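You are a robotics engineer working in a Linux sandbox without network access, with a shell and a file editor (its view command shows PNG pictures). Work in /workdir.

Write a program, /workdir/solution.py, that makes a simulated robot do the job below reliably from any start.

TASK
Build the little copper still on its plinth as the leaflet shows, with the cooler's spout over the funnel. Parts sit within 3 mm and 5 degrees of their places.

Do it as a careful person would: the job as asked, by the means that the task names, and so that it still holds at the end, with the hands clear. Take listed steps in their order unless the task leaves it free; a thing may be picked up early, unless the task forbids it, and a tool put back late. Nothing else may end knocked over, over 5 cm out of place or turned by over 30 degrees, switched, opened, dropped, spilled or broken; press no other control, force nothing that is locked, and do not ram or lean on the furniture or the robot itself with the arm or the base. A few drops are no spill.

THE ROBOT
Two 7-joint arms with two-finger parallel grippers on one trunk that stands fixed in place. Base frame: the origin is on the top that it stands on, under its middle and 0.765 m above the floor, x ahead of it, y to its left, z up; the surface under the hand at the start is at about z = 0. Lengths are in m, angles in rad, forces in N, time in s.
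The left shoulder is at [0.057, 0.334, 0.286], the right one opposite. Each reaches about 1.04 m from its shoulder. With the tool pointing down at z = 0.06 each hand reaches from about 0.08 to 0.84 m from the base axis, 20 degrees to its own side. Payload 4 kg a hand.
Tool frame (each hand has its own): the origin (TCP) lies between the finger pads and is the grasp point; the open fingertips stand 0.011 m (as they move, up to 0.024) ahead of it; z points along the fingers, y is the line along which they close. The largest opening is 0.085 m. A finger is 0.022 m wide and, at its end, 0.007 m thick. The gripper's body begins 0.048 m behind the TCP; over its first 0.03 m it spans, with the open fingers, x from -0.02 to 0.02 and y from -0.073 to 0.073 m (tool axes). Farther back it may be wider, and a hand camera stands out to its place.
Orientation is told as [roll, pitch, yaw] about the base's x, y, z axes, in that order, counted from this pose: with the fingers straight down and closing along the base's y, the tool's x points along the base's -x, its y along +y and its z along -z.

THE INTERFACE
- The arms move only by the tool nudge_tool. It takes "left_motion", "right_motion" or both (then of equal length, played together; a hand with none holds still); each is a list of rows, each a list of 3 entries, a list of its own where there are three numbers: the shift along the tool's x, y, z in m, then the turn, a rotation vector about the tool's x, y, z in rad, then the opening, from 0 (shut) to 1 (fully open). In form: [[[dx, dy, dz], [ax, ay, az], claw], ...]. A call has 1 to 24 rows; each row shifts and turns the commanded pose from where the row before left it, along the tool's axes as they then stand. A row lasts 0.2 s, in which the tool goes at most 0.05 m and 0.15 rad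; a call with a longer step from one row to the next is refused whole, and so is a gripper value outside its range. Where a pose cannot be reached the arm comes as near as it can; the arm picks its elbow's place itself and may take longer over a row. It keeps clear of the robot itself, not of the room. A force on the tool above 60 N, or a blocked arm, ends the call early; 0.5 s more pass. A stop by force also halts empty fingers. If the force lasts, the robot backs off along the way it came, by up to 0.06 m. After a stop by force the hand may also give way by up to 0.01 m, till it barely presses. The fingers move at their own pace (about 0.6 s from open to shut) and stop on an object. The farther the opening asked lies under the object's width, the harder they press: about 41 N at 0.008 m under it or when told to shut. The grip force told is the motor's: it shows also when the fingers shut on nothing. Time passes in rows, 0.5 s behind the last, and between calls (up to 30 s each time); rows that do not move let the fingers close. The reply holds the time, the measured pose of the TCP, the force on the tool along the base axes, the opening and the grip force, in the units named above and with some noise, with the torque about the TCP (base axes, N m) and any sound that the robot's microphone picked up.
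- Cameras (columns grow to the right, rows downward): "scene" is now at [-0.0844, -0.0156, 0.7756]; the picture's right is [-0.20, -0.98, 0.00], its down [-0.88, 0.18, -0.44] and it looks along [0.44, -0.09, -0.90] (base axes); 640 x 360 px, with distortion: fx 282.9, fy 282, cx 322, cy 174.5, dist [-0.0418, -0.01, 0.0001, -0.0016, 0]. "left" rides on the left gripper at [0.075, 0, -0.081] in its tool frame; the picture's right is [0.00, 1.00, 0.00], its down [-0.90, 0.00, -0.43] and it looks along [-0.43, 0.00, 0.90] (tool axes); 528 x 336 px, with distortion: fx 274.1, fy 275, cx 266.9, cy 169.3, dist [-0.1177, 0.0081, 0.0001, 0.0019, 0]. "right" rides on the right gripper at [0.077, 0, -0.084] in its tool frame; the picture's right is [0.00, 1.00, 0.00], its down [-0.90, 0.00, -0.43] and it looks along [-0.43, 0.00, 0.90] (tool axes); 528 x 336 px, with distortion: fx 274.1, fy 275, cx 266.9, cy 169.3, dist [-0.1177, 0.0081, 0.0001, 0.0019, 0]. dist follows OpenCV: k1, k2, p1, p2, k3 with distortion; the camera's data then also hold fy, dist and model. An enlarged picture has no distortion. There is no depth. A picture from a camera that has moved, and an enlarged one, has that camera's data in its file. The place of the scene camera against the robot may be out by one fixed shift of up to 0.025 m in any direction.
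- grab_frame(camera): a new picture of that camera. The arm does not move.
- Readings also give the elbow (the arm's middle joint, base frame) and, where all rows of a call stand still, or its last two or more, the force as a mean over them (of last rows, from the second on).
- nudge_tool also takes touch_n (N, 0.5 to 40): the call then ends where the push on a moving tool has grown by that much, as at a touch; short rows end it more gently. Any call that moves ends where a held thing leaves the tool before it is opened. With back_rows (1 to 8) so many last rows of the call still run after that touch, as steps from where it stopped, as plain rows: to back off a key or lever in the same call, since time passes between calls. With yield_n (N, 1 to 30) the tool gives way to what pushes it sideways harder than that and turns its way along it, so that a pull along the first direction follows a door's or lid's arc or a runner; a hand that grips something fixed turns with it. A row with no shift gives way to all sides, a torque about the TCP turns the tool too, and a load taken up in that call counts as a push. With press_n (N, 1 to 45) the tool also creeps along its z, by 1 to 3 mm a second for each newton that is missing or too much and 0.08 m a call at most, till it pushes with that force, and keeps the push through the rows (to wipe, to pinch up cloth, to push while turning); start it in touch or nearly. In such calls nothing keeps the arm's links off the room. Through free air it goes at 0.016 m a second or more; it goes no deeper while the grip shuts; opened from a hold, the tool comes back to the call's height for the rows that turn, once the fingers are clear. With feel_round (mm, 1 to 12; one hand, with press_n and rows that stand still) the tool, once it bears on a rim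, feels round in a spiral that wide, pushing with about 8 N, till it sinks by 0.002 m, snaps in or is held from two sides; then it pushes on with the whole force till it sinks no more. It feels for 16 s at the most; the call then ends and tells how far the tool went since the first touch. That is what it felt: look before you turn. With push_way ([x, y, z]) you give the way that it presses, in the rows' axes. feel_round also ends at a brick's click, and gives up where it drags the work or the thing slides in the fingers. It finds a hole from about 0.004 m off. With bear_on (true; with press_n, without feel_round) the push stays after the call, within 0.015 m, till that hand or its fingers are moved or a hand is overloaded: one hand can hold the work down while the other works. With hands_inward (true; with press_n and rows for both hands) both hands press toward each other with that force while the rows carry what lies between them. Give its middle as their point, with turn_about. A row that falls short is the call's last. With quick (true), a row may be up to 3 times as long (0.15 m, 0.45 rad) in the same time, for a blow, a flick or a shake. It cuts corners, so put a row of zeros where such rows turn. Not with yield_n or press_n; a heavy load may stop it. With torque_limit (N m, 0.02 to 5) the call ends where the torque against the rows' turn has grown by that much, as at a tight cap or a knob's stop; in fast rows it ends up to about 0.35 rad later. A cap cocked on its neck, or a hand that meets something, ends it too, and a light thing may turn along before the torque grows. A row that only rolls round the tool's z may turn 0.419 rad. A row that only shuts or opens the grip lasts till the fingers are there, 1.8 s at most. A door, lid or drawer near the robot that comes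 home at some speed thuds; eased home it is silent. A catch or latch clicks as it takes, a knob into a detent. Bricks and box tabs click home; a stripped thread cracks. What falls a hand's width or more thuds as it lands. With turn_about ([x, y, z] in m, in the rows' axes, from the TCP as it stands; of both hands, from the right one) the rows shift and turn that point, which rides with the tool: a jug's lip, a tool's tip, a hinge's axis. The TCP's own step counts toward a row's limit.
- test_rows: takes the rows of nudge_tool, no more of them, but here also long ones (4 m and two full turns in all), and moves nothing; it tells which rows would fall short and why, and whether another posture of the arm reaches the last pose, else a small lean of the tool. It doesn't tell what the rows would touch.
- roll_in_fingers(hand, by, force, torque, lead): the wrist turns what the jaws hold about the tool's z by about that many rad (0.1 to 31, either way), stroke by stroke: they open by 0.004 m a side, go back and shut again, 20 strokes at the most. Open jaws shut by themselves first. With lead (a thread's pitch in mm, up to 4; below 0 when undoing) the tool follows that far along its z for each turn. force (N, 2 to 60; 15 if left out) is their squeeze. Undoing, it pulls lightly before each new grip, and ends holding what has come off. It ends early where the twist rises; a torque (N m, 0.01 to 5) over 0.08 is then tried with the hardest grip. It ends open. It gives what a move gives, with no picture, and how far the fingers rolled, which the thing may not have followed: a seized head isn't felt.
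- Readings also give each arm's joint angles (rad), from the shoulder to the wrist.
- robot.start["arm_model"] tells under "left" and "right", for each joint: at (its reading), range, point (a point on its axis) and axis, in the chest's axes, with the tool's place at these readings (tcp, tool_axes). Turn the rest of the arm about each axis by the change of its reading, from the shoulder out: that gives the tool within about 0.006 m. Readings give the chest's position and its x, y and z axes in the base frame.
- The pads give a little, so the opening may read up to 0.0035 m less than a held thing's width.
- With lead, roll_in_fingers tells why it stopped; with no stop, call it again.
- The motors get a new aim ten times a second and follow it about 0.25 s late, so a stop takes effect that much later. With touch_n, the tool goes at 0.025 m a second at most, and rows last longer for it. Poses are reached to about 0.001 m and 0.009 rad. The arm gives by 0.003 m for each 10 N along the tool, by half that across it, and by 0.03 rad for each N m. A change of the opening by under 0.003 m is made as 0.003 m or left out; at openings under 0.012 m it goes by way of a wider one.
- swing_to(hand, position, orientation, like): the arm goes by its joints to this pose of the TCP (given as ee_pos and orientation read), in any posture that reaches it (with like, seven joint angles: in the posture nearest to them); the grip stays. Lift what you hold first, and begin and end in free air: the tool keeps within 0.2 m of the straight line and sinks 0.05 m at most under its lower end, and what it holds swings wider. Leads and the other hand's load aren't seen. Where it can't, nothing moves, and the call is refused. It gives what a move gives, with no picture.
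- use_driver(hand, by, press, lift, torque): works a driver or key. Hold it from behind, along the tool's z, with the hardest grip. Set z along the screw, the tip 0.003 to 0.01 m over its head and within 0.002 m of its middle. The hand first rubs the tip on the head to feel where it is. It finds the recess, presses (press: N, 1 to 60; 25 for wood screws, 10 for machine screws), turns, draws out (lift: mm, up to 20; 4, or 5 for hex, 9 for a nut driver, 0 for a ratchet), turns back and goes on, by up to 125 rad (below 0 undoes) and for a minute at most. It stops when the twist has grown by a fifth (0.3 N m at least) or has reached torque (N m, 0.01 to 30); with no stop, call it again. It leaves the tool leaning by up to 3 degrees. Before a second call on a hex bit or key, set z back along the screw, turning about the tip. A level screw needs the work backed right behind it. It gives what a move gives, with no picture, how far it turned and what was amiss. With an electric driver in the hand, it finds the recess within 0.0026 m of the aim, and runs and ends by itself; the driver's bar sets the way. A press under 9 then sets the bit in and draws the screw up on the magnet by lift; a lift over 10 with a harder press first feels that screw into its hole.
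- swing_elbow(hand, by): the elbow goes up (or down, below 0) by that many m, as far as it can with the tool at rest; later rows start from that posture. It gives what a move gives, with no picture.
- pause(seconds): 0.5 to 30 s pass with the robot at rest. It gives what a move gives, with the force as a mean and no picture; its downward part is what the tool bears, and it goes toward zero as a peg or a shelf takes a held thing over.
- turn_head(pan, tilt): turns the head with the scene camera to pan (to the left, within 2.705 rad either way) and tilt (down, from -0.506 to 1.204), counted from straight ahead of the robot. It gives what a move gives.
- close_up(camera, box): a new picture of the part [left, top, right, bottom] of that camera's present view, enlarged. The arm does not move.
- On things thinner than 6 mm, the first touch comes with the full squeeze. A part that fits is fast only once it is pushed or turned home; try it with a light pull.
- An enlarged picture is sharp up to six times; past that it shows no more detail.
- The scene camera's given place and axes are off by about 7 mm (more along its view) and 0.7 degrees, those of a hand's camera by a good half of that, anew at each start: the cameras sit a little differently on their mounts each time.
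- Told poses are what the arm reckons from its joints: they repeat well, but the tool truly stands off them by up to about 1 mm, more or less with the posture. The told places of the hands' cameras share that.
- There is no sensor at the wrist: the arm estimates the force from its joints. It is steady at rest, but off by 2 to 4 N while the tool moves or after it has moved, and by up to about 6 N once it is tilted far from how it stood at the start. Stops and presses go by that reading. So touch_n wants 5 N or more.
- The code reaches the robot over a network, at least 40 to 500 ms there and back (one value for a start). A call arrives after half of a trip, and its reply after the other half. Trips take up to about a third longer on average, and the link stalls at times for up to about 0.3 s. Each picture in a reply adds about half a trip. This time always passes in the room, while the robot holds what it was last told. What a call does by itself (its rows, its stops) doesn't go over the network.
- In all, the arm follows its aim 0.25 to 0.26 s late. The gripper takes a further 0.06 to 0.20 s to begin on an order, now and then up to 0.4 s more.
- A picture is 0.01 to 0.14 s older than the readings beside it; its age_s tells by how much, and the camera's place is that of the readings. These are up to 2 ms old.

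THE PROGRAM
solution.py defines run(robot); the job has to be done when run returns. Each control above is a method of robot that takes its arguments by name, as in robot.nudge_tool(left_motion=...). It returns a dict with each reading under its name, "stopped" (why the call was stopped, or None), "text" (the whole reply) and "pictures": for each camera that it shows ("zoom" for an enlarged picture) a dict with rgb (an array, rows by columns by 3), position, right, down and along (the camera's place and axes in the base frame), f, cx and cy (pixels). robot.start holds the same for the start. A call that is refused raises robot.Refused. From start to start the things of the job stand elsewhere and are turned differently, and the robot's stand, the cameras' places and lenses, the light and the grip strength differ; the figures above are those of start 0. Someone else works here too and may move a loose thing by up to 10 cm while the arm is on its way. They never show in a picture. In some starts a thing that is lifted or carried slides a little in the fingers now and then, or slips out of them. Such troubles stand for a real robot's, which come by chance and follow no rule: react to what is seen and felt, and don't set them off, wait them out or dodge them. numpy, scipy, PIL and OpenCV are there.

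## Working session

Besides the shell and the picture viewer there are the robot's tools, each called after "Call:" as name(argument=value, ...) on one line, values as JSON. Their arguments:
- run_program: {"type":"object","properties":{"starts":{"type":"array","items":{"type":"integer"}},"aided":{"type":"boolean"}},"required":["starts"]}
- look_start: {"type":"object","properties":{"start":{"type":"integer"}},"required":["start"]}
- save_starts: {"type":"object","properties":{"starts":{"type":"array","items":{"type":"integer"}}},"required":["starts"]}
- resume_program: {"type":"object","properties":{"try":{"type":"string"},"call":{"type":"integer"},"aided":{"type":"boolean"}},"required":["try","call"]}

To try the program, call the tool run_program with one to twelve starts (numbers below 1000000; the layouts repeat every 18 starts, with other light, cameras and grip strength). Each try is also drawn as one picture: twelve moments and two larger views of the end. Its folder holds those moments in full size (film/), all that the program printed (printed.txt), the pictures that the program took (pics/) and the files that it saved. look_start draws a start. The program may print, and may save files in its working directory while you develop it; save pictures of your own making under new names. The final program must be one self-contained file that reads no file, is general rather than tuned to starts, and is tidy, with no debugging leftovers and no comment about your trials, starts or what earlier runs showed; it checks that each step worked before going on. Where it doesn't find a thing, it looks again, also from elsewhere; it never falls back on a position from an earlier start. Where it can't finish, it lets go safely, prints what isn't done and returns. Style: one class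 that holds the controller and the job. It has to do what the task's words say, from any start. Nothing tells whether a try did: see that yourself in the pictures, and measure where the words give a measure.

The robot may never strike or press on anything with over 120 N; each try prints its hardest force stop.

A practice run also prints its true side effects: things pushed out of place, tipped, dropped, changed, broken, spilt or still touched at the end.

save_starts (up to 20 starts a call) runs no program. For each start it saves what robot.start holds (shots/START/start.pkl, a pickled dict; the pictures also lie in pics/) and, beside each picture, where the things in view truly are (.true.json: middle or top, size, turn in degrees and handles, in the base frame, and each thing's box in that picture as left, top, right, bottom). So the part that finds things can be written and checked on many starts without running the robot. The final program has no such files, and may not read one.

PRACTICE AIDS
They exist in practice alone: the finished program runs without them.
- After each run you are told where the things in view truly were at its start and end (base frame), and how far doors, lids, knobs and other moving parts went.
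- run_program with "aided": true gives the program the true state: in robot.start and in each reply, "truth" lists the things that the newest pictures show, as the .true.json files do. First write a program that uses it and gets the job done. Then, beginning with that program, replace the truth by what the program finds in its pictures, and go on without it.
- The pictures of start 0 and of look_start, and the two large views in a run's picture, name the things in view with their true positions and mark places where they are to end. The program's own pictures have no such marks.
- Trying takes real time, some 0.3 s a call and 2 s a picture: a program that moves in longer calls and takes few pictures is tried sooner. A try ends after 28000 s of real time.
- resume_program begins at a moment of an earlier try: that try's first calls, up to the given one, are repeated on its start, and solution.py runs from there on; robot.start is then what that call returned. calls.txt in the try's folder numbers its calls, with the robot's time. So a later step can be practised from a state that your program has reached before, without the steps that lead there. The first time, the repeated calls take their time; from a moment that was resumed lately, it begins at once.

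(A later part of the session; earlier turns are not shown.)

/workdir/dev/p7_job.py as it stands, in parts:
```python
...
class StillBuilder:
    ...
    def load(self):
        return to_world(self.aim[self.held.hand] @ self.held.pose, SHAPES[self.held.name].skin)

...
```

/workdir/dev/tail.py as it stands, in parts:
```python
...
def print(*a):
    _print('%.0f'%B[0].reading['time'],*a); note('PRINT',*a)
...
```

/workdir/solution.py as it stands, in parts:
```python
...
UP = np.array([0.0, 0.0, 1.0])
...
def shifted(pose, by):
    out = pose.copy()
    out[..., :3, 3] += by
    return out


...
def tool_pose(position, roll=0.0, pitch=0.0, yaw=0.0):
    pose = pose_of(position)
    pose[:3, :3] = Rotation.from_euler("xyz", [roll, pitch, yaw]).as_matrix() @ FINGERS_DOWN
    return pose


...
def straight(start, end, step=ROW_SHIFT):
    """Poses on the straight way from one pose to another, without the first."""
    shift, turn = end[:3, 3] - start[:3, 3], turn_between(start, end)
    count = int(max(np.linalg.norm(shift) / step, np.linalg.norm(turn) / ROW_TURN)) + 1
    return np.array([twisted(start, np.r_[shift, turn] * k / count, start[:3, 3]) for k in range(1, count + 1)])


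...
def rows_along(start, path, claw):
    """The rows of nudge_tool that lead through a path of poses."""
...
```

```bash
cd /workdir && cat dev/p7_*.py; cat dev/tail.py; cat dev/build.sh dev/sum.sh
```

```text
# ------------------------------------------------------------------ the job

# Looks of the left hand, mirrored for the right: the spot (x, y), the tool's yaw and pitch (degrees), the distance.
TOUR = [(0.22, 0.36, 165, 0, 0.37), (0.29, 0.33, 90, 0, 0.37), (0.42, 0.36, 25, 0, 0.37), (0.26, 0.31, 20, 8, 0.37),
        (0.34, 0.06, -15, 0, 0.35), (0.40, 0.24, 180, 0, 0.37), (0.28, 0.17, 230, 10, 0.35)]
PLINTH_LOOKS = [(175, 0, 0.24), (85, -12, 0.27), (30, 18, 0.24)]
FAR_SPOTS = [(0.12, 0.45), (0.08, 0.17), (0.25, 0.0), (0.43, 0.1), (0.56, 0.38)]
SURVEY_BOX, WHOLE_BOX = [89, 5, 439, 228], [0, 0, 528, 336]
MOUTH = 0.032 * np.array([[1, 0, 0], [-1, 0, 0], [0, 1, 0], [0, -1, 0]])
SQUEEZE, TOUCH, HOVER = 8 * MM, 8.0, 0.022
FEEDBACK = np.repeat([0.6, 0.3], 3)
SEEN = 0.3
MAX_STEPS, MAX_TROUBLES = 80, 6


class StillBuilder:
    """Drives the robot, keeps track of where things are, and builds the still.
    A step that goes wrong raises RuntimeError; a fresh look and another try follow."""

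    def __init__(self, robot):
        self.robot, self.reading, self.lens = robot, robot.start, robot.start["pictures"]
        self.aim = {hand: self.tool(hand) for hand in HANDS}
        self.opening = dict.fromkeys(HANDS, MAX_OPENING)
        self.told_mount = {hand: np.linalg.inv(self.aim[hand]) @ camera_pose(self.lens[hand]) for hand in HANDS}
        self.mount = dict(self.told_mount)
        self.poses, self.built, self.held = {}, [], None
        self.shunned = {name: [] for name in SEATS}
        self.doubts, self.tours = set(), Counter()

    # Moving

    def tool(self, hand):
        return tool_pose(self.reading[hand + "_ee_pos"], *self.reading[hand + "_orientation"])

    def holds(self, hand):
        return self.held is not None and self.held.hand == hand

    def move(self, hand, stops, opening=None, step=ROW_SHIFT, **options):
        """Leads the tool straight from stop to stop; tells whether it got to the end.
        Rows count from the robot's own aim, of which the readings are a noisy copy."""
        self.opening[hand] = opening or self.opening[hand]
        path = np.concatenate([straight(a, b, step) for a, b in zip([self.aim[hand], *stops], stops)])
        for first in range(0, len(path), CALL_ROWS):
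            leg = path[first:first + CALL_ROWS]
            rows = rows_along(self.aim[hand], leg, self.opening[hand] / MAX_OPENING)
            self.reading = self.robot.nudge_tool(**{hand + "_motion": rows}, **options)
            tool, aim, stopped = self.tool(hand), leg[-1], self.reading["stopped"]
            if stopped:
                aim = min(straight(self.aim[hand], aim, 0.2 * MM), key=lambda pose: np.linalg.norm((pose - tool)[:3, 3]))
            gap = np.r_[(tool - aim)[:3, 3], turn_between(aim, tool)]
            near = np.linalg.norm(gap[:3]) < 7 * MM and np.linalg.norm(gap[3:]) < 0.04
            self.aim[hand] = tool if not near else aim if stopped else twisted(aim, gap * FEEDBACK, aim[:3, 3])
            if self.holds(hand) and self.reading[hand + "_width"] < self.held.width - 5 * MM:
                name, self.held = self.held.name, None
                raise RuntimeError(f"the {name} slipped out of the fingers")
            if stopped or not near:
                return False
        return True

    def go(self, hand, pose, step=ROW_SHIFT, **options):
        return self.move(hand, [pose], step=step, **options)

    def lift_to(self, hand, height, step=ROW_SHIFT):
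        return self.go(hand, shifted(self.aim[hand], UP * max(height - self.aim[hand][2, 3], 0)), step)

    def travel(self, hand, end, opening=None):
        """Takes the tool to a pose along a free route, with the other hand out of the way."""
        other = HANDS[hand == "left"]
        if end is not PARKED[hand]:
            self.park(other)
        opening = opening or self.opening[hand]
        load = to_world(self.held.pose, SHAPES[self.held.name].skin) if self.holds(hand) else np.zeros((0, 3))
        width = self.held.width if self.holds(hand) else max(opening, self.opening[hand])
        route = plan_route(hand, self.aim[hand], end, width, load, obstacles_among(self.poses) + [(IDLE_HAND, self.aim[other])])
        if route is None:
            raise RuntimeError(f"the {hand} hand finds no free way")
        if not self.move(hand, route, opening):
            raise RuntimeError(f"the {hand} arm fell short of where it was sent")

    def is_parked(self, hand):
        return np.linalg.norm((self.aim[hand] - PARKED[hand])[:3, 3]) < 0.02

    def park(self, hand):
        if not self.is_parked(hand):
            self.travel(hand, PARKED[hand])

    def unwind(self, hand):
        """Lifts an empty hand clear of everything and swings the arm to its parked posture."""
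        if self.aim[hand][2, 3] < HOME[2, 3] - 0.06 and self.opening[hand] < MAX_OPENING:
            self.go(hand, self.aim[hand] @ DRAWN_BACK, 0.01)
        self.lift_to(hand, HOME[2, 3] + 0.02)
        self.reading = self.robot.swing_to(hand=hand, position=PARKED[hand][:3, 3].tolist(), like=HOME_JOINTS,
                                           orientation=[0.0, 0.0, SIDE[hand] * HOME_YAW])
        self.aim[hand] = self.tool(hand)

    # Seeing

    def look(self, hand, points=None, box=SURVEY_BOX):
        """A view of these points, or else of a box of the hand camera's picture."""
        if points is not None:
            box = zoom_box(self.lens[hand], self.tool(hand) @ self.mount[hand], points)
        picture = self.robot.close_up(camera=hand, box=box)["pictures"]["zoom"]
        tool = camera_pose(picture) @ np.linalg.inv(self.told_mount[hand])
        width = round(max(self.reading[hand + "_width"], 0), 3)
        fingers = [(finger, tool, -1.0 * MM) for finger in hand_shape(width).fingers]
        load = [(SHAPES[self.held.name], tool @ self.held.pose, -2 * MM)] if self.holds(hand) else []
        return view_of(picture, tool @ self.mount[hand], hand=hand, tool=tool, fingers=fingers, blockers=fingers + load)

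    def look_from(self, hand, target, yaw, pitch, distance):
        """A wide view from a set stop, or from farther back if the still is in the way."""
        fingers = hand_shape(MAX_OPENING)
        for more in (0, 0.04, 0.08, 0.12):
            pose = aimed(self.mount[hand], target, SIDE[hand] * yaw, pitch, distance + more)
            if np.isfinite(crowding(pose[None], fingers.skin, 0.02, obstacles_among(self.poses)[len(PILLARS):])):
                break
        self.travel(hand, pose, MAX_OPENING)
        return self.look(hand)

    def look_at(self, target, direction, distance, points=None):
        """A view of a target from about this direction, by the hand that suits best."""
        plans = {hand: plan_look(hand, self.mount[hand], target, direction, distance, obstacles_among(self.poses)) for hand in HANDS}
        hand = min(plans, key=lambda hand: plans[hand][0] + 2 * np.linalg.norm(self.aim[hand][:2, 3] - target[:2]))
        self.travel(hand, plans[hand][1], MAX_OPENING)
        return self.look(hand, points)

    def tour(self, hand):
        """Views of this hand's half of the table, each time from slightly other places."""
        turn = (0, -12, 12)[self.tours[hand] % 3]
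        self.tours[hand] += 1
        return [self.look_from(hand, (x, SIDE[hand] * y, 0.02), yaw + turn, *stop) for x, y, yaw, *stop in TOUR]

    def outline(self, name):
        return to_world(self.poses[name], SHAPES[name].skin)

    def others(self, name):
        return obstacles_among(self.poses, name)[len(PILLARS):]

    def loose(self):
        return [name for name in SEATS if name in self.poses and name not in self.built]

    def missing(self):
        return [name for name in SEATS if name not in self.poses]

    def fit_standing(self, views, name, pose, shift):
        """Fits the plinth or a seated part, whose height is known."""
        turn = [0.002, 0.002, 0.005] if name == "plinth" else [0.01, 0.01, 0.03]
        return fit_pose(views, SHAPES[name], pose, [shift, shift, 0.05 * MM], turn, self.others(name))

    def fit_loose(self, views, name):
        return fit_resting(views, SHAPES[name], self.poses[name], 2 * MM, 0.06, self.others(name))

    def find_plinth(self, views):
        return search(views, OUTLINED_PLINTH, turned(range(0, 360, 4)), 0, *PLINTH_REGION, slack=4)[0].pose

    def survey(self):
        """Finds the plinth, sets the hand cameras right on it, and finds all else."""
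        views = self.tour("left") + self.tour("right")
        plinth = self.find_plinth(views)
        near = [self.look_from(hand, plinth[:3, 3] + UP * 0.02, *stop) for hand in HANDS[::-1] for stop in PLINTH_LOOKS]
        corrections, plinth, trust = calibrate(views + near, SHAPES["plinth"], plinth)
        if trust < 5:
            raise RuntimeError("the plinth is not seen clearly")
        self.mount = {hand: self.mount[hand] @ corrections[hand] for hand in HANDS}
        self.poses["plinth"] = plinth
        for name, region in FURNITURE.items():
            guesses = search(views, SHAPES[name], turned(np.arange(-21, 22, 1.5)), SHAPES[name].low[2], *np.array(region))
            fits = [fit_pose(views, SHAPES[name], g.pose, [5 * MM, 5 * MM, 0.05 * MM], [0.001, 0.001, 0.02]) for g in guesses[:3]]
            self.poses[name] = max(fits, key=lambda fit: fit.support).pose
        self.find_missing(views)

    def find_missing(self, views):
        """Finds the parts whose place is unknown, looking farther afield if need be."""
        self.poses.update(identify(views, self.missing(), self.poses, TABLE))
        for side in (1, -1):
            if self.missing():
                views += [self.look_at(np.array([x, side * y, 0.02]), np.array([lean, -0.2 * side, 1]), 0.3)
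                          for x, y in FAR_SPOTS for lean in (-0.2, 0.4)]
                self.poses.update(identify(views, self.missing(), self.poses, WHOLE_TABLE))

    def take_stock(self):
        """Looks over the table anew and follows up whatever has left its place."""
        views = self.tour("left") + self.tour("right")
        before = self.poses["plinth"]
        fit = self.fit_standing(views, "plinth", before, 2 * MM)
        if fit.support < SEEN + 0.1:
            fit = fit_pose(views, SHAPES["plinth"], self.find_plinth(views), [5 * MM, 5 * MM, 0.05 * MM], [0.001, 0.001, 0.05], rounds=3)
        if fit.support > SEEN + 0.1:
            for name in ["plinth", *self.built]:
                self.poses[name] = fit.pose @ np.linalg.inv(before) @ self.poses[name]
        for name in self.loose():
            fit = self.fit_loose(views, name)
            if fit.support > SEEN:
                self.poses[name] = fit.pose
            elif fit.count > 100:
                del self.poses[name]
        self.find_missing(views)

    def find_yaw(self, name):
        """Seeks the spout of the tub or the link of the coil, and reads the part's spin from that side."""
        shape, side = SHAPES[name], 0
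        outward = unit(shape.telltale.centre[:2])
        for _ in range(5):
            pose = self.poses[name]
            view = self.look_at(to_world(pose, shape.centre), UP + 0.35 * (pose @ spun(side))[:3, :2] @ outward, 0.2, self.outline(name))
            fit = fit_pose([view], shape, pose, 2 * MM, 0.03, self.others(name))
            if fit.support < SEEN:
                raise RuntimeError(f"the {name} is not where it was")
            pose, margin = best_yaw([view], shape, fit.pose, self.others(name))
            if margin < 2.5:
                side += 120 * DEG
                continue
            self.poses[name], side = pose, 0
            if pose[2, 2] < 0.8 or angle_between(to_local(pose, view.camera[:3, 3])[:2], outward) < 50 * DEG:
                return

    def check_unmoved(self, views, names, occasion):
        """Raises if one of these things should show in the views but does not; once for each occasion."""
        for name in names:
            fit = fit_pose(views, SHAPES[name], self.poses[name], 1.5 * MM, 0.02, self.others(name), rounds=1)
            if fit.count > 80 and fit.support < SEEN - 0.05 and (occasion, name) not in self.doubts:
                self.doubts.add((occasion, name))
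                raise RuntimeError(f"the {name} seems to have been moved")

    # Handling

    def sight(self, plan):
        """Brings the hand before a part and fits the part anew; tells whether the plan still holds."""
        name, hand = plan.name, plan.hand
        before, shape = self.poses[name], SHAPES[name]
        self.travel(hand, before @ plan.grip @ DRAWN_BACK, plan.opening)
        neighbours = [other for other in self.loose() if 0 < np.linalg.norm((self.poses[other] - before)[:2, 3]) < 0.18]
        self.check_unmoved([self.look(hand, box=WHOLE_BOX)], neighbours, name)
        fit = self.fit_loose([self.look(hand, self.outline(name))], name)
        if fit.support < SEEN:
            raise RuntimeError(f"the {name} is not where it was")
        self.poses[name] = fit.pose
        return alike(shape, before, fit.pose, 4 * MM, 6 * DEG)

    def pick_up(self, plan):
        """Grips a part that the hand stands before, and lifts it."""
        name, hand = plan.name, plan.hand
        pick = self.poses[name] @ plan.grip
        self.shunned[name].append(pick)
        self.go(hand, pick @ pose_of(UP * (0.01 - STAND_OFF)))
        if self.go(hand, pick @ pose_of(UP * -0.012), touch_n=TOUCH):
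            self.go(hand, pick, 3 * MM, touch_n=TOUCH)
        if np.linalg.norm((self.tool(hand) - pick)[:3, 3]) > 2.5 * MM:
            raise RuntimeError(f"the fingers met something on their way to the {name}")
        self.move(hand, [pick, pick], plan.width - SQUEEZE)
        if abs(self.reading[hand + "_width"] - plan.width + 1 * MM) > 3.5 * MM:
            self.move(hand, [pick], plan.opening)
            raise RuntimeError(f"the fingers did not close on the {name} as they should")
        self.shunned[name].pop()
        origin = self.poses.pop(name)
        in_hand = np.linalg.inv(self.tool(hand)) @ origin
        in_hand[1, 3] = np.linalg.inv(plan.grip)[1, 3]
        self.held = Record(name=name, hand=hand, width=plan.width, pose=in_hand, rests=[origin])
        self.go(hand, shifted(pick, plan.way * 0.016), 5 * MM)
        if not self.go(hand, shifted(pick, plan.way * max(0.06, SEATS[name][0] * MM + 0.02)), 0.015):
            raise RuntimeError(f"the {name} does not come free")

    def load(self):
        return to_world(self.aim[self.held.hand] @ self.held.pose, SHAPES[self.held.name].skin)

    def refit_held(self, view):
        """Fits the held part anew; tells whether it still sits in the fingers as it did."""
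        before, shape = self.held.pose, SHAPES[self.held.name]
        fit = fit_held(view, shape, before)
        if fit.support < SEEN:
            raise RuntimeError(f"the {self.held.name} is not seen in the fingers")
        self.held.pose = fit.pose
        return alike(shape, before, fit.pose, 3 * MM, 4 * DEG)

    def place_for(self, goal):
        """The tool pose that brings the held part to a goal; a round part keeps its spin."""
        if SHAPES[self.held.name].round:
            goal = goal @ spun(turn_between(goal, self.aim[self.held.hand] @ self.held.pose) @ goal[:3, 2])
        return goal @ np.linalg.inv(self.held.pose)

    def carry(self, goals, rise):
        """Brings the held part over the goal that suits best as it is held; gives that goal's index."""
        for _ in range(4):
            hand = self.held.hand
            steady = self.refit_held(self.look(hand, self.load()))
            if steady and _:
                break
            plan = plan_place(self.held, self.aim[hand], goals, rise, obstacles_among(self.poses))
            if plan is None:
                raise RuntimeError(f"the {self.held.name} cannot be set down as it is held")
            self.travel(hand, shifted(plan.place, UP * (rise + HOVER)))
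        return plan.index

    def is_free(self, hand, pose):
        skin = np.vstack([hand_shape(self.held.width).skin, to_world(self.held.pose, SHAPES[self.held.name].skin)])
        poses = straight(self.aim[hand], pose, 0.01)
        return joint_room(hand, poses).min() > 0 and np.isfinite(crowding(poses, skin, 6 * MM, obstacles_among(self.poses))).all()

    def line_up(self, name, hand, height):
        """Fits the things that take the held part, from beside the seat and from over it,
        and the part itself; tells whether it still sits in the fingers as it did."""
        place = self.place_for(seat_of(name, self.poses))
        mouths = np.vstack([to_world(self.poses[host], np.multiply(point, MM)) + MOUTH for host, point, _ in SEATS[name][1:]])
        toward = unit((place @ self.mount[hand] - place)[:3, 3] * [1, 1, 0])
        views = []
        for aside in (0.04, 0):
            hover = shifted(place, UP * height - toward * aside)
            if not aside or self.is_free(hand, hover):
                self.go(hand, hover, 0.02)
                views.append(self.look(hand, np.vstack([mouths, self.load()])))
        for host, _, _ in SEATS[name][1:]:
            fit = self.fit_standing(views, host, self.poses[host], 1.5 * MM)
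            if fit.support > SEEN:
                self.poses[host] = fit.pose
            elif fit.count > 60:
                raise RuntimeError(f"the {host} is not where it was")
        return self.refit_held(views[-1])

    def lower(self, hand, place, rise):
        """Lowers the held part until it is borne; tells whether that is at the place."""
        self.go(hand, shifted(place, UP * (rise + 0.012)), 0.01)
        for height, step in ((rise + 3 * MM, 5 * MM), (rise - 5 * MM, 2 * MM), (2 * MM, 4 * MM), (-6 * MM, 1.5 * MM)):
            if height < self.aim[hand][2, 3] - place[2, 3] and not self.go(hand, shifted(place, UP * height), step, touch_n=TOUCH):
                break
        return self.tool(hand)[2, 3] - place[2, 3] < 2.5 * MM

    def let_go(self):
        held, hand, self.held = self.held, self.held.hand, None
        self.poses[held.name] = self.tool(hand) @ held.pose
        self.move(hand, [self.aim[hand]] * 2, held.width + RELEASE_SPARE)
        back = self.aim[hand] @ DRAWN_BACK
        self.go(hand, self.aim[hand] @ pose_of(UP * -0.02), 7 * MM)
        self.go(hand, back, 0.02)

    def seat(self, place):
        """Carries the held part to its seat, sets it in and checks that it sits."""
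        name, hand = self.held.name, self.held.hand
        rise = SEATS[name][0] * MM
        if self.refit_held(self.look(hand, self.load())):
            self.travel(hand, shifted(place, UP * (rise + HOVER)))
        else:
            self.carry([seat_of(name, self.poses)], rise)
        for _ in range(4):
            if not self.line_up(name, hand, rise + HOVER):
                self.carry([seat_of(name, self.poses)], rise)
            elif self.lower(hand, place := self.place_for(seat_of(name, self.poses)), rise):
                break
            else:
                self.lift_to(hand, place[2, 3] + rise + HOVER, 8 * MM)
        else:
            raise RuntimeError(f"the {name} does not go in")
        self.let_go()
        self.poses[name][2, 3] = seat_of(name, self.poses)[2, 3]
        fit = self.fit_standing([self.look(hand, self.outline(name))], name, self.poses[name], 1.5 * MM)
        if fit.support < SEEN:
            raise RuntimeError(f"the {name} is not seen in its seat")
        self.poses[name] = fit.pose

    def put_aside(self, rests):
        """Sets the held part down at one of these poses; one that proves taken is struck off."""
        hand = self.held.hand
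        rest = rests.pop(self.carry(rests, ASIDE_RISE))
        if not self.lower(hand, place := self.place_for(rest), ASIDE_RISE):
            self.lift_to(hand, place[2, 3] + CRUISE, 8 * MM)
            raise RuntimeError(f"something is in the way of the {self.held.name}")
        self.let_go()

    def free_hands(self):
        """Puts a held part back, or else on a free spot, and takes both hands away."""
        if self.held:
            self.held.rests += resting_poses(self.held.name, 0, self.poses) + resting_poses(self.held.name, 90, self.poses)
            self.put_aside(self.held.rests)
        for hand in sorted(HANDS, key=self.is_parked):
            self.unwind(hand)

    # The job

    def advance(self, name):
        """Counts a part as built if it sits in its seat, or else makes one carry toward that."""
        if name not in self.poses:
            raise RuntimeError(f"the {name} is not found")
        if SHAPES[name].telltale:
            self.find_yaw(name)
        seat = seat_of(name, self.poses)
        if alike(SHAPES[name], self.poses[name], seat, 2.5 * MM, 3 * DEG):
            self.poses[name] = pose_of([*self.poses[name][:2, 3], seat[2, 3]], UP * heading(self.poses[name]))
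            self.built.append(name)
            return
        for _ in range(3):
            plan = plan_step(name, self.poses, self.loose(), self.shunned[name])
            if plan is None:
                raise RuntimeError(f"no grip can take the {name}")
            if self.sight(plan):
                break
        self.pick_up(plan)
        if np.allclose(plan.goal, seat):
            self.seat(plan.place)
        else:
            self.put_aside([plan.goal])

    def inspect(self):
        """Looks at the finished still from both sides."""
        middle, outline = self.poses["plinth"][:3, 3] + UP * 0.12, np.vstack([self.outline(name) for name in SEATS])
        views = [self.look_at(middle, np.array([-0.5, side, 1.0]), 0.33, outline) for side in (0.6, -0.6)]
        self.check_unmoved(views, self.built, "inspection")

    def build(self):
        troubles, in_doubt = Counter(), True
        for _ in range(MAX_STEPS):
            name = next((name for name in SEATS if name not in self.built), None)
            try:
                if in_doubt:
                    self.free_hands()
                    self.take_stock() if self.poses else self.survey()
                    in_doubt = False
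                elif name:
                    self.advance(name)
                else:
                    self.inspect()
                    break
            except (RuntimeError, self.robot.Refused) as trouble:
                print(trouble)
                troubles[name], in_doubt = troubles[name] + 1, True
                if troubles[name] > MAX_TROUBLES:
                    break
        self.finish()

    def finish(self):
        """Lets go of anything still held where it is borne, parks both hands and tells what is not done."""
        if self.held:
            hand = self.held.hand
            self.go(hand, shifted(self.aim[hand], UP * (-self.load()[:, 2].min() - 5 * MM)), touch_n=TOUCH)
            self.let_go()
        for hand in sorted(HANDS, key=self.is_parked):
            try:
                self.park(hand)
            except (RuntimeError, self.robot.Refused):
                self.lift_to(hand, HOME[2, 3])
        left = [name for name in SEATS if name not in self.built]
        print("Not built in: " + ", ".join(left) if left else "The still is built.")


def run(robot):
    StillBuilder(robot).build()


# ======================= dev tail (logging only) =======================
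import pickle, time, traceback
np.set_printoptions(precision=2, suppress=True, linewidth=200)
NAMES=dict(zip("lamp wick stove boiler seal column basket head flask funnel pedestal tub coil pipe thermometer plinth".split(),"spirit lamp,wick holder,still stove,still boiler,still seal ring,still column,lavender basket,still head,lavender water flask,tiny enamel funnel,cooler pedestal,little cooler tub,cooling coil,swan neck pipe,still thermometer,copper still plinth".split(',')))
LOG=[]; PICS=[]; TRUTH={}; B=[None]; T0=time.time()
def note(*a):
    LOG.append('%6.1f c%d '%(B[0].reading['time'],CALLS[0])+' '.join(str(x) for x in a))
def brief(*a):
    note(*a); print(*a)
def _wrap(name,after,before=None):
    f=getattr(StillBuilder,name)
    def g(self,*a,**k):
        ctx=before(self,*a,**k) if before else None
        r=f(self,*a,**k); after(self,r,ctx,*a,**k); return r
    setattr(StillBuilder,name,g)
def _truth(reply):
    for t in reply.get('truth') or []:
        for k,v in NAMES.items():
            if v==t['name']: TRUTH[k]=t
class Spy:
    def __init__(self,robot): self._r=robot
    def __getattr__(self,n):
        f=getattr(self._r,n)
        if n in('start','Refused'): return f
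        def g(*a,**k):
            r=f(*a,**k); CALLS[0]+=1; _truth(r); return r
        return g
CALLS=[0]
def _terr(name,P):
    t=TRUTH.get(name)
    return '' if not t else 'truth d %s tilt %s yaw %s'%((to_world(P,SHAPES[name].centre)-t['centre'])*1000,t.get('tilt'),t.get('yaw'))
def _d(name,A,C):
    c=SHAPES[name].centre; return '%s %s'%((to_world(C,c)-to_world(A,c))*1000,turn_between(A,C)/DEG)
def _move(self,r,ctx,hand,path,opening=None,step=0,**o):
    T=self.tool(hand); R=self.reading
    note('  move',hand[0],len(path),'touch' if o else '','ok' if r else 'SHORT %s'%str(R['stopped'])[:75],'z %.1f'%(T[2,3]*1000),'err',(T[:3,3]-path[-1][:3,3])*1000,turn_between(path[-1],T)*1000,'F',np.array(R[hand+'_ft_force']),'w %.1f/%.0f'%(R[hand+'_width']*1000,R[hand+'_grip_force']),'' if r else R[hand+'_joint angles'])
_wrap('move',_move)
def _look(self,v,ctx,hand,points=None,box=None):
    v.index=len(PICS)
    PICS.append(dict(jpg=cv2.imencode('.png',v.rgb)[1],f=v.f,middle=v.middle,camera=v.camera,tool=v.tool,hand=hand,width=self.reading[hand+'_width'],poses=dict(self.poses),built=list(self.built),held=self.held and dict(vars(self.held)),truth=dict(TRUTH),time=self.reading['time']))
    note('  look',hand[0],'#%d'%v.index,'f %.0f'%v.f)
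_wrap('look',_look)
_wrap('fit_loose',lambda self,r,ctx,views,name:note(' loose',name,'sup %.2f n %d'%(r.support,r.count),_d(name,self.poses[name],r.pose),'tilt %.1f'%(angle_between(r.pose[:3,2],UP)/DEG),_terr(name,r.pose)))
_wrap('fit_standing',lambda self,r,ctx,views,name,pose,shift:note(' standing',name,'sup %.2f n %d'%(r.support,r.count),_d(name,pose,r.pose),_terr(name,r.pose)))
_wrap('find_yaw',lambda self,r,ctx,name:note(' yaw',name,_d(name,ctx,self.poses[name]),'%.1f'%(heading(self.poses[name])/DEG),_terr(name,self.poses[name])),lambda self,name:self.poses[name])
_wrap('lower',lambda self,r,ctx,hand,place,rise:note(' LOWER',self.held.name,'above %.1f'%((self.tool(hand)-place)[2,3]*1000),'lateral',(self.tool(hand)-place)[:2,3]*1000,'F',np.array(self.reading[hand+'_ft_force']),_terr(self.held.name,self.tool(hand)@self.held.pose)))
_wrap('sight',lambda *a:None,lambda self,p:note('PLAN',p.name,p.hand,'cost %.1f w %.0f open %.0f lean %.0f>%.0f'%(p.cost,p.width*1000,p.opening*1000,angle_between((self.poses[p.name]@p.grip)[:3,2],-UP)/DEG,angle_between(p.place[:3,2],-UP)/DEG),'goal',p.goal[:3,3]*1000,'real %.0f'%(time.time()-T0)))
def _unmoved(self,views,names,occasion):
    out=[]
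    for name in names:
        fit=fit_pose(views,SHAPES[name],self.poses[name],1.5*MM,0.02,self.others(name),rounds=1)
        if fit.count: out.append('%s %.2f/%d'%(name,fit.support,fit.count))
    note(' unmoved',', '.join(out))
_wrap('check_unmoved',lambda *a:None,_unmoved)
_fit_held=fit_held
def fit_held(view,shape,pose):
    r=_fit_held(view,shape,pose); n=B[0].held.name; note(' held',n,'sup %.2f n %d'%(r.support,r.count),_d(n,pose,r.pose),_terr(n,view.tool@r.pose)); return r
_identify=identify
def identify(views,names,known,region):
    r=_identify(views,names,known,region); note('IDENT',names,'->',{n:np.round(p[:3,3],3).tolist() for n,p in r.items()},'real %.0f'%(time.time()-T0)); return r
_calibrate=calibrate
def calibrate(*a):
    r=_calibrate(*a); note('CAL trust %.1f'%r[2],r[1][:3,3]*1000,heading(r[1])/DEG,[(c[:3,3]*1000,turn_between(np.eye(4),c)*1000) for c in r[0].values()]); return r
_print=print
def print(*a):
    _print('%.0f'%B[0].reading['time'],*a); note('PRINT',*a)
def run(robot):
    B[0]=b=StillBuilder(Spy(robot))
    try: b.build()
    except Exception: note(traceback.format_exc()); _print(traceback.format_exc()[-400:])
    _print('built',len(b.built),'sim %.0f real %.0f'%(b.reading['time'],time.time()-T0))
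    open('log.txt','w').write('\n'.join(LOG)+'\n'); pickle.dump(dict(pics=PICS,mount=b.mount,told=b.told_mount,poses=b.poses),open('log.pkl','wb'))
#!/bin/sh
# dev/build.sh [dev]: joins the pieces into solution.py, with the logging tail if asked
cd /workdir && cat dev/p[0-9]_*.py > solution.py
[ "$1" = dev ] && cat dev/tail.py >> solution.py
python -c "import solution" && wc -l solution.py; rm -rf __pycache__
#!/bin/sh
# dev/sum.sh run_dir [pattern]
grep -E "${2:-PLAN|LOWER|PRINT|CAL|yaw [a-z]|Error}" /workdir/runs/$1/log.txt | cut -c1-${3:-190}
```

```bash
cd /workdir && cat dev/x1.py; cut -c1-700 runs/015_start5/printed.txt | head -20; ls runs; cat dev/logv.py dev/core.py
```

```text
import pickle,time
np.set_printoptions(precision=3, suppress=True, linewidth=200)
def run(robot):
    b=StillBuilder(robot)
    for h in HANDS: b.unwind(h)
    L=pickle.load(open('/workdir/runs/014_start5/log.pkl','rb'))
    pre=L['pics'][39]['tool']; pick=pre@pose_of(UP*0.07); poses=L['pics'][39]['poses']
    print('pick',pick[:3,3],'z',pick[:3,2],'x',pick[:3,0], b.reading['right_joint angles'], b.reading['right_elbow'])
    route=plan_route('left',b.aim['left'],pre,0.048,np.zeros((0,3)),obstacles_among(poses))
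    stops=route[2:-2][5::6]+route[-2:]+[pick,shifted(pick,UP*0.016),shifted(pick,UP*0.06)]
    t=time.time()
    r=robot.test_rows(left_motion=rows_along(b.aim['left'],stops,0.5))
    print(len(stops),time.time()-t,{k:v for k,v in r.items() if k!='pictures'})
    t=time.time()
    r=robot.test_rows(left_motion=rows_along(b.aim['left'],stops[:4],0.5))
    print(time.time()-t,{k:v for k,v in r.items() if k!='pictures'})
    for dx in (0.01,0.02,0.04):
        st=[shifted(s,[dx,0,0]) for s in stops]
        print(dx,robot.test_rows(left_motion=rows_along(b.aim['left'],st,0.5))['text'][:600])
    for dy in (0.02,0.04):
        st=[shifted(s,[0,dy,0]) for s in stops]
        print(dy,robot.test_rows(left_motion=rows_along(b.aim['left'],st,0.5))['text'][:600])
pick [ 0.137 -0.31   0.036] z [-0.514 -0.072 -0.854] x [ 0.857 -0.005 -0.515] [-0.932, 0.065, 0.169, 1.621, -0.012, 1.461, 1.623] [0.072, -0.356, 0.706]
10 0.41237688064575195 {'stopped': None, 'text': 'every row is in reach', 'every row is in reach': '', 'truth': [{'name': 'copper still plinth', 'centre': [0.277, 0.019, 0.015], 'size': [0.26, 0.14, 0.029], 'yaw': -84.0, 'tilt': 0, 'foot_top_z': [0.0, 0.029]}, {'name': 'spirit lamp', 'centre': [0.212, 0.228, 0.019], 'size': [0.04, 0.04, 0.022], 'yaw': -91.0, 'tilt': 0, 'foot_top_z': [0.008, 0.03]}, {'name': 'wick holder', 'centre': [0.18, 0.288, 0.023], 'size': [0.024, 0.024, 0.029], 'yaw': -145.0, 'tilt': 0, 'foot_top_z': [0.008, 0.037]}, {'name': 'still stove', 'centre': [0.196, 0.376, 0.035], 'size': [0.058, 0.058, 0.053], 'yaw': -108.0, 'tilt': 0, 'foot_top_z': [0.008, 0.061]}, {'name': 
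0.2544848918914795 {'stopped': None, 'text': 'every row is in reach', 'every row is in reach': '', 'truth': [{'name': 'copper still plinth', 'centre': [0.277, 0.019, 0.015], 'size': [0.26, 0.14, 0.029], 'yaw': -84.0, 'tilt': 0, 'foot_top_z': [0.0, 0.029]}, {'name': 'spirit lamp', 'centre': [0.212, 0.228, 0.019], 'size': [0.04, 0.04, 0.022], 'yaw': -91.0, 'tilt': 0, 'foot_top_z': [0.008, 0.03]}, {'name': 'wick holder', 'centre': [0.18, 0.288, 0.023], 'size': [0.024, 0.024, 0.029], 'yaw': -145.0, 'tilt': 0, 'foot_top_z': [0.008, 0.037]}, {'name': 'still stove', 'centre': [0.196, 0.376, 0.035], 'size': [0.058, 0.058, 0.053], 'yaw': -108.0, 'tilt': 0, 'foot_top_z': [0.008, 0.061]}, {'name': 'sti
0.01 every row is in reach
0.02 every row is in reach
0.04 every row is in reach
0.02 every row is in reach
0.04 every row is in reach
002_start5
003_start0
004_start14
005_start10
006_start1
007_start0
008_start2
008_start3
009_start11
009_start12
009_start13
009_start14
009_start15
009_start4
009_start5
009_start7
009_start8
009_start9
010_start0
010_start10
011_start0
012_start0
012_start10
013_start0
013_start10
014_start1
014_start11
014_start12
014_start2
014_start3
014_start5
015_start5
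import pickle,sys,os
sys.path.insert(0,os.path.dirname(os.path.abspath(__file__)))
from core import *
def load(run): return pickle.load(open(f'/workdir/runs/{run}/log.pkl','rb'))
def view(p):
    rgb=cv2.imdecode(p['jpg'],1)
    width=round(max(p['width'],0),3)
    fingers=[(f,p['tool'],-1.0*MM) for f in hand_shape(width).fingers]
    ld=[(SHAPES[p['held']['name']],p['tool']@p['held']['pose'],-2*MM)] if p['held'] and p['held']['hand']==p['hand'] else []
    return view_of(dict(rgb=rgb,f=p['f'],cx=p['middle'][0],cy=p['middle'][1]),p['camera'],hand=p['hand'],tool=p['tool'],fingers=fingers,blockers=fingers+ld)
def others_of(poses,name): return [(SHAPES[k],v) for k,v in poses.items() if k!=name]
def sheet(ims,cols,path):
    h=max(i.shape[0] for i in ims); w=max(i.shape[1] for i in ims); rows=-(-len(ims)//cols)
    out=np.zeros((rows*h,cols*w,3),np.uint8)
    for k,i in enumerate(ims): out[k//cols*h:k//cols*h+i.shape[0],k%cols*w:k%cols*w+i.shape[1]]=i
    cv2.imwrite(path,out)
def crop(im,v,pts,scale,pad=15):
    px=project(v,pts)[0]; lo=np.clip(px.min(0)-pad,0,v.size)*scale; hi=np.clip(px.max(0)+pad,0,v.size)*scale
    return im[int(lo[1]):int(hi[1]),int(lo[0]):int(hi[0])]
import glob,os
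_d=os.path.dirname(os.path.abspath(__file__))
exec(''.join(open(f).read() for f in sorted(glob.glob(_d+'/p[0-9]_*.py'))))
np.set_printoptions(precision=4,suppress=True,linewidth=170)
def cam_of(l):
    T=np.eye(4); T[:3,:3]=Rotation.from_matrix(np.array([l['right'],l['down'],l['along']]).T).as_matrix(); T[:3,3]=l['position']; return T
def overlay(view,items,scale=1,others=()):
    im=cv2.resize(np.ascontiguousarray(view.rgb[:,:,::-1]),None,fx=scale,fy=scale,interpolation=cv2.INTER_CUBIC)
    for shape,pose in items:
        ev=gather_evidence([view],shape,pose,others,0.0012)
        if ev is None: continue
        w=nearest_edges(ev,np.zeros(len(ev.scale)),0.0003)[1]
        for (u,v),k in zip(project(view,expected_edges(view,shape,pose,others)[0])[0],w):
            cv2.circle(im,(int(((u+.5)*scale-.5)*16),int(((v+.5)*scale-.5)*16)),16,(0,255,0) if k>.4 else (255,0,255),-1,cv2.LINE_AA,4)
    return im
```

```bash
cd /workdir && python - <<'E'
import pickle,numpy as np
np.set_printoptions(precision=3,suppress=True)
d=pickle.load(open('shots/0/start.pkl','rb'))
m=d['arm_model']
for k,v in m.items():
    print(k)
    if isinstance(v,dict):
        for kk,vv in v.items():
            print('  ',kk,vv)
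E
```

```text
left
   at [-0.65258, 0.48922, -1.20567, 1.52996, 0.45902, 1.4371, 2.56668]
   range [[-3.05433, 3.05433], [-2.19911, 2.19911], [-3.05433, 3.05433], [0.03491, 2.53073], [-3.05433, 3.05433], [-2.04204, 2.04204], [-3.05433, 3.05433]]
   point [[0.06, 0.33, -0.1283], [0.0567, 0.3343, 0.0], [0.1314, 0.3994, 0.1857], [0.2072, 0.4544, 0.3742], [0.3778, 0.3372, 0.3496], [0.4659, 0.28, 0.3357], [0.466, 0.2797, 0.1682]]
   axis [[0.0, 0.0, -1.0], [-0.6073, 0.7945, 0.0], [0.3733, 0.2854, 0.8827], [0.4382, 0.7844, -0.4389], [0.8322, -0.5386, -0.1316], [0.5433, 0.8395, 0.0002], [0.0015, -0.0007, -1.0]]
   slides [False, False, False, False, False, False, False]
   tcp [0.4663, 0.2796, 0.0262]
   tool_axes [[-1.0, -0.0005, -0.0015], [-0.0005, 1.0, -0.0007], [0.0015, -0.0007, -1.0]]
right
   at [-0.01187, 0.36669, -0.64263, 1.61338, 0.22951, 1.23726, 2.46632]
   range [[-3.05433, 3.05433], [-2.19911, 2.19911], [-3.05433, 3.05433], [0.03491, 2.53073], [-3.05433, 3.05433], [-2.04204, 2.04204], [-3.05433, 3.05433]]
   point [[0.06, -0.33, -0.1283], [0.0599, -0.3354, 0.0], [0.1353, -0.3426, 0.1964], [0.2072, -0.3384, 0.3942], [0.3576, -0.2103, 0.3275], [0.4357, -0.1476, 0.2929], [0.4358, -0.1474, 0.1255]]
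   axis [[0.0, 0.0, 1.0], [0.0119, 0.9999, 0.0], [-0.3585, 0.0043, -0.9335], [-0.5499, 0.8071, 0.2149], [-0.7384, -0.5901, 0.3265], [-0.6243, 0.7812, -0.0001], [-0.0009, -0.0006, 1.0]]
   slides [False, False, False, False, False, False, False]
   tcp [0.4359, -0.1473, -0.0166]
   tool_axes [[-1.0, 0.001, -0.0009], [0.001, 1.0, 0.0006], [0.0009, 0.0006, -1.0]]
```

```bash
cd /workdir && grep -n "PLAN" runs/014_start5/log.txt | cut -c1-200; awk '/PLAN funnel/{f=1} f' runs/014_start5/log.txt | head -30 | cut -c1-290
```

```text
47: 124.4 c50 PLAN lamp right cost 1.8 w 40 open 56 lean 0>0 goal [291.36  85.12  21.95] real 507
80: 204.3 c77 PLAN flask left cost 0.4 w 36 open 52 lean 0>0 goal [248.57 -60.03  21.97] real 588
113: 256.3 c104 PLAN wick right cost 3.0 w 24 open 40 lean 0>0 goal [292.62  84.5   33.99] real 646
146: 313.0 c132 PLAN funnel left cost 2.1 w 32 open 48 lean 31>0 goal [ 298.63 -312.47   23.99] real 777
 313.0 c132 PLAN funnel left cost 2.1 w 32 open 48 lean 31>0 goal [ 298.63 -312.47   23.99] real 777
 351.7 c134   move r 29  ok z 360.2 err [ 0.1 -0.6  0.2] [ 3.23 -1.59  2.  ] F [ 0.2  1.5 -1.2] w 32.5/0 
 363.4 c136   move l 38  ok z 95.0 err [ 0.05 -0.27  2.87] [-2.83  1.68  1.68] F [ 0.  -0.3 -1. ] w 48.5/0 
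 363.4 c137   look l #38 f 212
 363.4 c137  unmoved pedestal 0.60/289, coil 0.56/639
 363.4 c138   look l #39 f 579
 363.4 c138  loose funnel sup 0.85 n 174 [-0.35  1.43  0.01] [-0.03  0.07 -0.05] tilt 59.0 truth d [-0.71 -0.56 -0.11] tilt 59 yaw 68.0
 366.4 c139   move l 1  ok z 83.8 err [ 0.23 -0.04  0.26] [-2.23  0.46  2.49] F [ 0.3 -0.4 -0.5] w 48.5/0 
 369.2 c140   move l 1 touch ok z 43.0 err [-0.11 -0.03  0.51] [-2.23  0.46  2.49] F [-1.  -0.5 -1.2] w 48.5/0 
 371.0 c141   move l 1 touch ok z 32.9 err [ 0.06 -0.2   0.67] [-2.23  0.46  2.49] F [ 0.1 -0.9 -1.3] w 48.5/0 
 372.9 c142   move l 2  ok z 32.9 err [ 0.06 -0.4   0.67] [-3.95  0.47  2.52] F [0.  0.  1.7] w 31.9/39 
 374.6 c143   move l 1  ok z 43.3 err [-0.14 -0.3  -4.93] [-3.95  0.47  2.52] F [-0.1  0.2 -2.7] w 31.9/39 
 375.6 c144   move l 1  SHORT None z 43.3 err [ -0.14  -0.3  -48.93] [-3.95  0.47  2.52] F [-0.1  0.3 -2.7] w 31.9/38 [1.035, 1.196, -0.461, 0.916, -0.115, 1.183, -1.204]
 375.6 c144 PRINT the funnel does not come free
 375.6 c145   look l #40 f 574
 375.6 c145  held funnel sup 0.79 n 155 [ 0.91 -0.54  0.42] [-0.   -0.03 -0.35] truth d [-0.91 -0.46 -0.11] tilt 59 yaw 69.0
 378.0 c146   move l 5  SHORT None z 43.3 err [  0.38   0.1  -25.43] [3.16 0.94 5.26] F [-0.1  0.5 -2.6] w 31.9/39 [1.035, 1.196, -0.461, 0.916, -0.115, 1.183, -1.204]
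 378.0 c146 PRINT the left arm fell short of where it was sent
 378.0 c147   look l #41 f 574
 378.0 c147  held funnel sup 0.82 n 152 [ 0.11 -0.02 -0.11] [-0.    0.08 -0.24] truth d [-0.77 -0.44 -0.07] tilt 59 yaw 69.0
 380.5 c148   move l 5  SHORT None z 43.3 err [  0.5    0.08 -25.39] [ 5.31 -0.15  8.86] F [ 0.   0.4 -2.7] w 31.9/39 [1.035, 1.196, -0.461, 0.916, -0.115, 1.183, -1.204]
 380.5 c148 PRINT the left arm fell short of where it was sent
 380.5 c149   look l #42 f 574
 380.5 c149  held funnel sup 0.84 n 152 [ 0.06  0.   -0.09] [-0.    0.05 -0.16] truth d [-0.67 -0.44 -0.03] tilt 59 yaw 69.0
 383.3 c150   move l 5  SHORT None z 43.3 err [  0.58   0.05 -25.34] [ 6.79 -0.77 11.35] F [-0.1  0.3 -2.7] w 31.9/39 [1.035, 1.196, -0.461, 0.916, -0.115, 1.183, -1.204]
 383.3 c150 PRINT the left arm fell short of where it was sent
 383.3 c151   look l #43 f 574
 383.3 c151  held funnel sup 0.84 n 151 [ 0.05  0.   -0.07] [-0.    0.   -0.11] truth d [-0.59 -0.44  0.01] tilt 59 yaw 69.0
 386.3 c152   move l 5  SHORT None z 43.3 err [  0.66   0.03 -25.3 ] [ 7.79 -0.63 13.01] F [-0.1  0.3 -2.8] w 31.9/39 [1.035, 1.196, -0.461, 0.916, -0.115, 1.183, -1.204]
 386.3 c152 PRINT the left arm fell short of where it was sent
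```

```bash
cd /workdir && head -c 1500 runs/014_start5/calls.txt; echo; tail -25 runs/014_start5/calls.txt | cut -c1-300; ls runs/014_start5 runs/014_start5/film
```

```text
1 1.3 s nudge_tool
2 6.7 s swing_to
3 8.2 s nudge_tool
4 12.4 s swing_to
5 16.0 s nudge_tool
6 16.4 s close_up
7 20.4 s nudge_tool
8 20.7 s close_up
9 24.4 s nudge_tool
10 24.7 s close_up
11 27.5 s nudge_tool
12 27.8 s close_up
13 31.5 s nudge_tool
14 31.8 s close_up
15 37.6 s nudge_tool
16 39.9 s nudge_tool
17 40.2 s close_up
18 43.7 s nudge_tool
19 44.0 s close_up
20 49.8 s nudge_tool
21 53.5 s nudge_tool
22 53.8 s close_up
23 57.8 s nudge_tool
24 58.2 s close_up
25 61.8 s nudge_tool
26 62.2 s close_up
27 65.0 s nudge_tool
28 65.3 s close_up
29 69.0 s nudge_tool
30 69.3 s close_up
31 75.1 s nudge_tool
32 77.3 s nudge_tool
33 77.7 s close_up
34 81.2 s nudge_tool
35 81.5 s close_up
36 92.5 s nudge_tool
37 92.8 s close_up
38 97.3 s nudge_tool
39 97.6 s close_up
40 101.2 s nudge_tool
41 101.5 s close_up
42 107.5 s nudge_tool
43 108.7 s nudge_tool
44 114.6 s nudge_tool
45 115.6 s nudge_tool
46 115.9 s close_up
47 120.4 s nudge_tool
48 120.7 s close_up
49 124.4 s nudge_tool
50 124.7 s close_up
51 160.4 s nudge_tool
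52 161.5 s nudge_tool
53 167.6 s nudge_tool
54 173.1 s nudge_tool
55 173.4 s close_up
56 174.0 s close_up
57 175.4 s nudge_tool
58 178.3 s nudge_tool
59 180.2 s nudge_tool
60 182.0 s nudge_tool
61 183.6 s nudge_tool
62 185.0 s nudge_tool
63 185.4 s close_up
64 188.7 s nudge_tool
65 190.2 s nudge_tool
66 190.5 s close_up
67 192.2 s nudge_tool
68 192.5 s close_up
69 193.9 s nudge_tool
70 195.2 s nudge_tool
71 197.0 s nudge_tool
72 198.0 s nudge_tool
73 199.9 s nudge_tool
138 364.4 s close_up
139 366.4 s nudge_tool
140 369.2 s nudge_tool
141 371.0 s nudge_tool
142 372.9 s nudge_tool
143 374.6 s nudge_tool
144 375.6 s nudge_tool
145 376.0 s close_up
146 378.0 s nudge_tool
147 378.3 s close_up
148 380.5 s nudge_tool
149 380.9 s close_up
150 383.3 s nudge_tool
151 383.6 s close_up
152 386.3 s nudge_tool
153 386.7 s close_up
154 389.5 s nudge_tool
155 389.8 s close_up
156 392.9 s nudge_tool
157 394.7 s nudge_tool
158 396.3 s nudge_tool
159 397.8 s nudge_tool
160 399.2 s nudge_tool
161 404.9 s nudge_tool
162 410.0 s nudge_tool
runs/014_start5:
calls.txt
film
film.png
log.pkl
log.txt
pics
printed.txt
solution.py

runs/014_start5/film:
00_0s.png
01_20s.png
02_44s.png
03_65s.png
04_93s.png
05_115s.png
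06_173s.png
07_204s.png
08_241s.png
09_283s.png
10_369s.png
11_410s.png
```

```bash
cd /workdir && cat > dev/x2.py <<'E'
np.set_printoptions(precision=3, suppress=True, linewidth=200)
def run(robot):
    r=robot.start
    def tool(r,h='left'): return tool_pose(r[h+'_ee_pos'],*r[h+'_orientation'])
    def show(tag,r): print(tag,r.get('stopped'),np.array(r['left_ee_pos']),r['left_joint angles'],r['left_elbow'],'| R',r['right_joint angles'],r['right_elbow'])
    show('start',r)
    T=tool(r); claw=0.024/0.085
    for dz in (0.006,0.016,0.06):
        print(dz,robot.test_rows(left_motion=rows_along(T,straight(T,shifted(T,UP*dz),0.005 if dz<0.02 else 0.015),claw))['text'][:500])
    r=robot.nudge_tool(left_motion=rows_along(T,straight(T,shifted(T,UP*0.016),0.005),claw)); show('up16',r)
    print([l[:300] for l in r['text'].split('\n') if not l.startswith(('left_','right_','truth','chest','head'))][:6])
    T=tool(r)
    print(robot.test_rows(left_motion=rows_along(T,straight(T,shifted(T,UP*0.044),0.015),claw))['text'][:700])
    r=robot.nudge_tool(left_motion=rows_along(T,straight(T,shifted(T,UP*0.044),0.015),claw)); show('up44',r)
    print([l[:300] for l in r['text'].split('\n') if not l.startswith(('left_','right_','truth','chest','head'))][:6])
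E
cat dev/p[0-9]_*.py dev/x2.py > solution.py
```

```text
(no output)
```

Call:
resume_program(try="014_start5", call=142, aided=true)

```text
start 5: the program ran to its end; ended at 377 s after 6 calls; force stops 0; side effects: alembic funnel is still touched; picture: runs/016_start5/film.png
truly, at the start (base frame, m): copper still plinth middle [0.277, 0.019, 0.015], turned -84.0 degrees; spirit lamp middle [0.212, 0.228, 0.019], turned -91.0 degrees; wick holder middle [0.18, 0.288, 0.023], turned -145.0 degrees; still stove middle [0.196, 0.376, 0.035], turned -108.0 degrees; still boiler middle [0.392, 0.399, 0.046], turned -63.0 degrees; still seal ring middle [0.278, 0.364, 0.013], turned 8.0 degrees; still column middle [0.466, 0.292, 0.029], turned 96.0 degrees; lavender basket middle [0.386, 0.266, 0.034], turned -157.0 degrees; still head middle [0.331, -0.204, 0.038], turned -91.0 degrees; lavender water flask middle [0.247, -0.192, 0.033], turned 54.0 degrees; tiny enamel funnel middle [0.137, -0.308, 0.011], turned 68.0 degrees; cooler pedestal middle [0.198, -0.425, 0.022], turned -164.0 degrees; little cooler tub middle [0.319, -0.39, 0.043], turned 149.0 degrees; cooling coil middle [0.146, -0.195, 0.042], turned 89.0 degrees; swan neck pipe middle [0.414, -0.279, 0.051], turned -91.0 degrees; still thermometer middle [0.326, 0.296, 0.02], turned -85.0 degrees
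truly, at the end (base frame, m): copper still plinth middle [0.277, 0.019, 0.015], turned -84.0 degrees; spirit lamp middle [0.293, 0.085, 0.033], turned -99.0 degrees; wick holder middle [0.293, 0.085, 0.049], turned -153.0 degrees; still stove middle [0.196, 0.376, 0.035], turned -108.0 degrees; still boiler middle [0.392, 0.399, 0.046], turned -63.0 degrees; still seal ring middle [0.278, 0.364, 0.013], turned 8.0 degrees; still column middle [0.466, 0.292, 0.029], turned 96.0 degrees; lavender basket middle [0.386, 0.266, 0.034], turned -157.0 degrees; still head middle [0.331, -0.204, 0.038], turned -91.0 degrees; lavender water flask middle [0.248, -0.059, 0.047], turned 59.0 degrees; tiny enamel funnel middle [0.137, -0.309, 0.021], turned 69.0 degrees; cooler pedestal middle [0.198, -0.425, 0.022], turned -164.0 degrees; little cooler tub middle [0.319, -0.39, 0.043], turned 149.0 degrees; cooling coil middle [0.146, -0.195, 0.042], turned 89.0 degrees; swan neck pipe middle [0.414, -0.279, 0.051], turned -91.0 degrees; still thermometer middle [0.326, 0.296, 0.02], turned -85.0 degrees
start None [ 0.137 -0.308  0.033] [1.035, 1.211, -0.461, 0.916, -0.113, 1.169, -1.197] [0.266, -0.0048, 0.4371] | R [-1.95, 0.157, -1.002, 1.593, 0.129, 1.466, 1.466] [0.0301, -0.383, 0.7019]
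0.006 every row is in reach
0.016 left hand would fall short: row 4 (row 4: the arm would meet the robot's body; short by 0.004 m and 0.0 rad; no clear posture reaches the last pose from here; it does with the tool turned by [-0.157, -0.192, 0.105] rad about the base axes)
0.06 left hand would fall short: row 2, 3, 4, 5 (row 2: the arm would meet the robot's body; short by 0.012 m and 0.0 rad; no clear posture reaches the last pose from here; it does with the tool turned by [-0.157, -0.192, 0.105] rad about the base axes)
up16 None [ 0.138 -0.308  0.043] [1.035, 1.196, -0.461, 0.916, -0.115, 1.182, -1.204] [0.2651, -0.003, 0.443] | R [-1.95, 0.157, -1.002, 1.593, 0.129, 1.466, 1.466] [0.0301, -0.383, 0.7019]
['time: 375.6', "left hand out of reach, approached as far as the arm can: row 4 (row 4: the arm would meet the robot's body; short by 0.004 m and 0.0 rad)", "left joints allow a turn about the tool's z of: [0.0, -0.524]"]
left hand would fall short: row 1, 2, 3 (row 1: the arm would meet the robot's body; short by 0.015 m and 0.0 rad; no clear posture reaches the last pose from here; it does with the tool turned by [-0.157, -0.192, 0.105] rad about the base axes)
up44 None [ 0.137 -0.308  0.043] [1.035, 1.196, -0.461, 0.916, -0.115, 1.182, -1.204] [0.2651, -0.003, 0.443] | R [-1.95, 0.157, -1.002, 1.593, 0.129, 1.466, 1.466] [0.0301, -0.383, 0.7019]
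['time: 377.0', "left hand out of reach, approached as far as the arm can: row 1 (row 1: the arm would meet the robot's body; short by 0.015 m and 0.0 rad)", "left joints allow a turn about the tool's z of: [0.0, -0.524]"]
```

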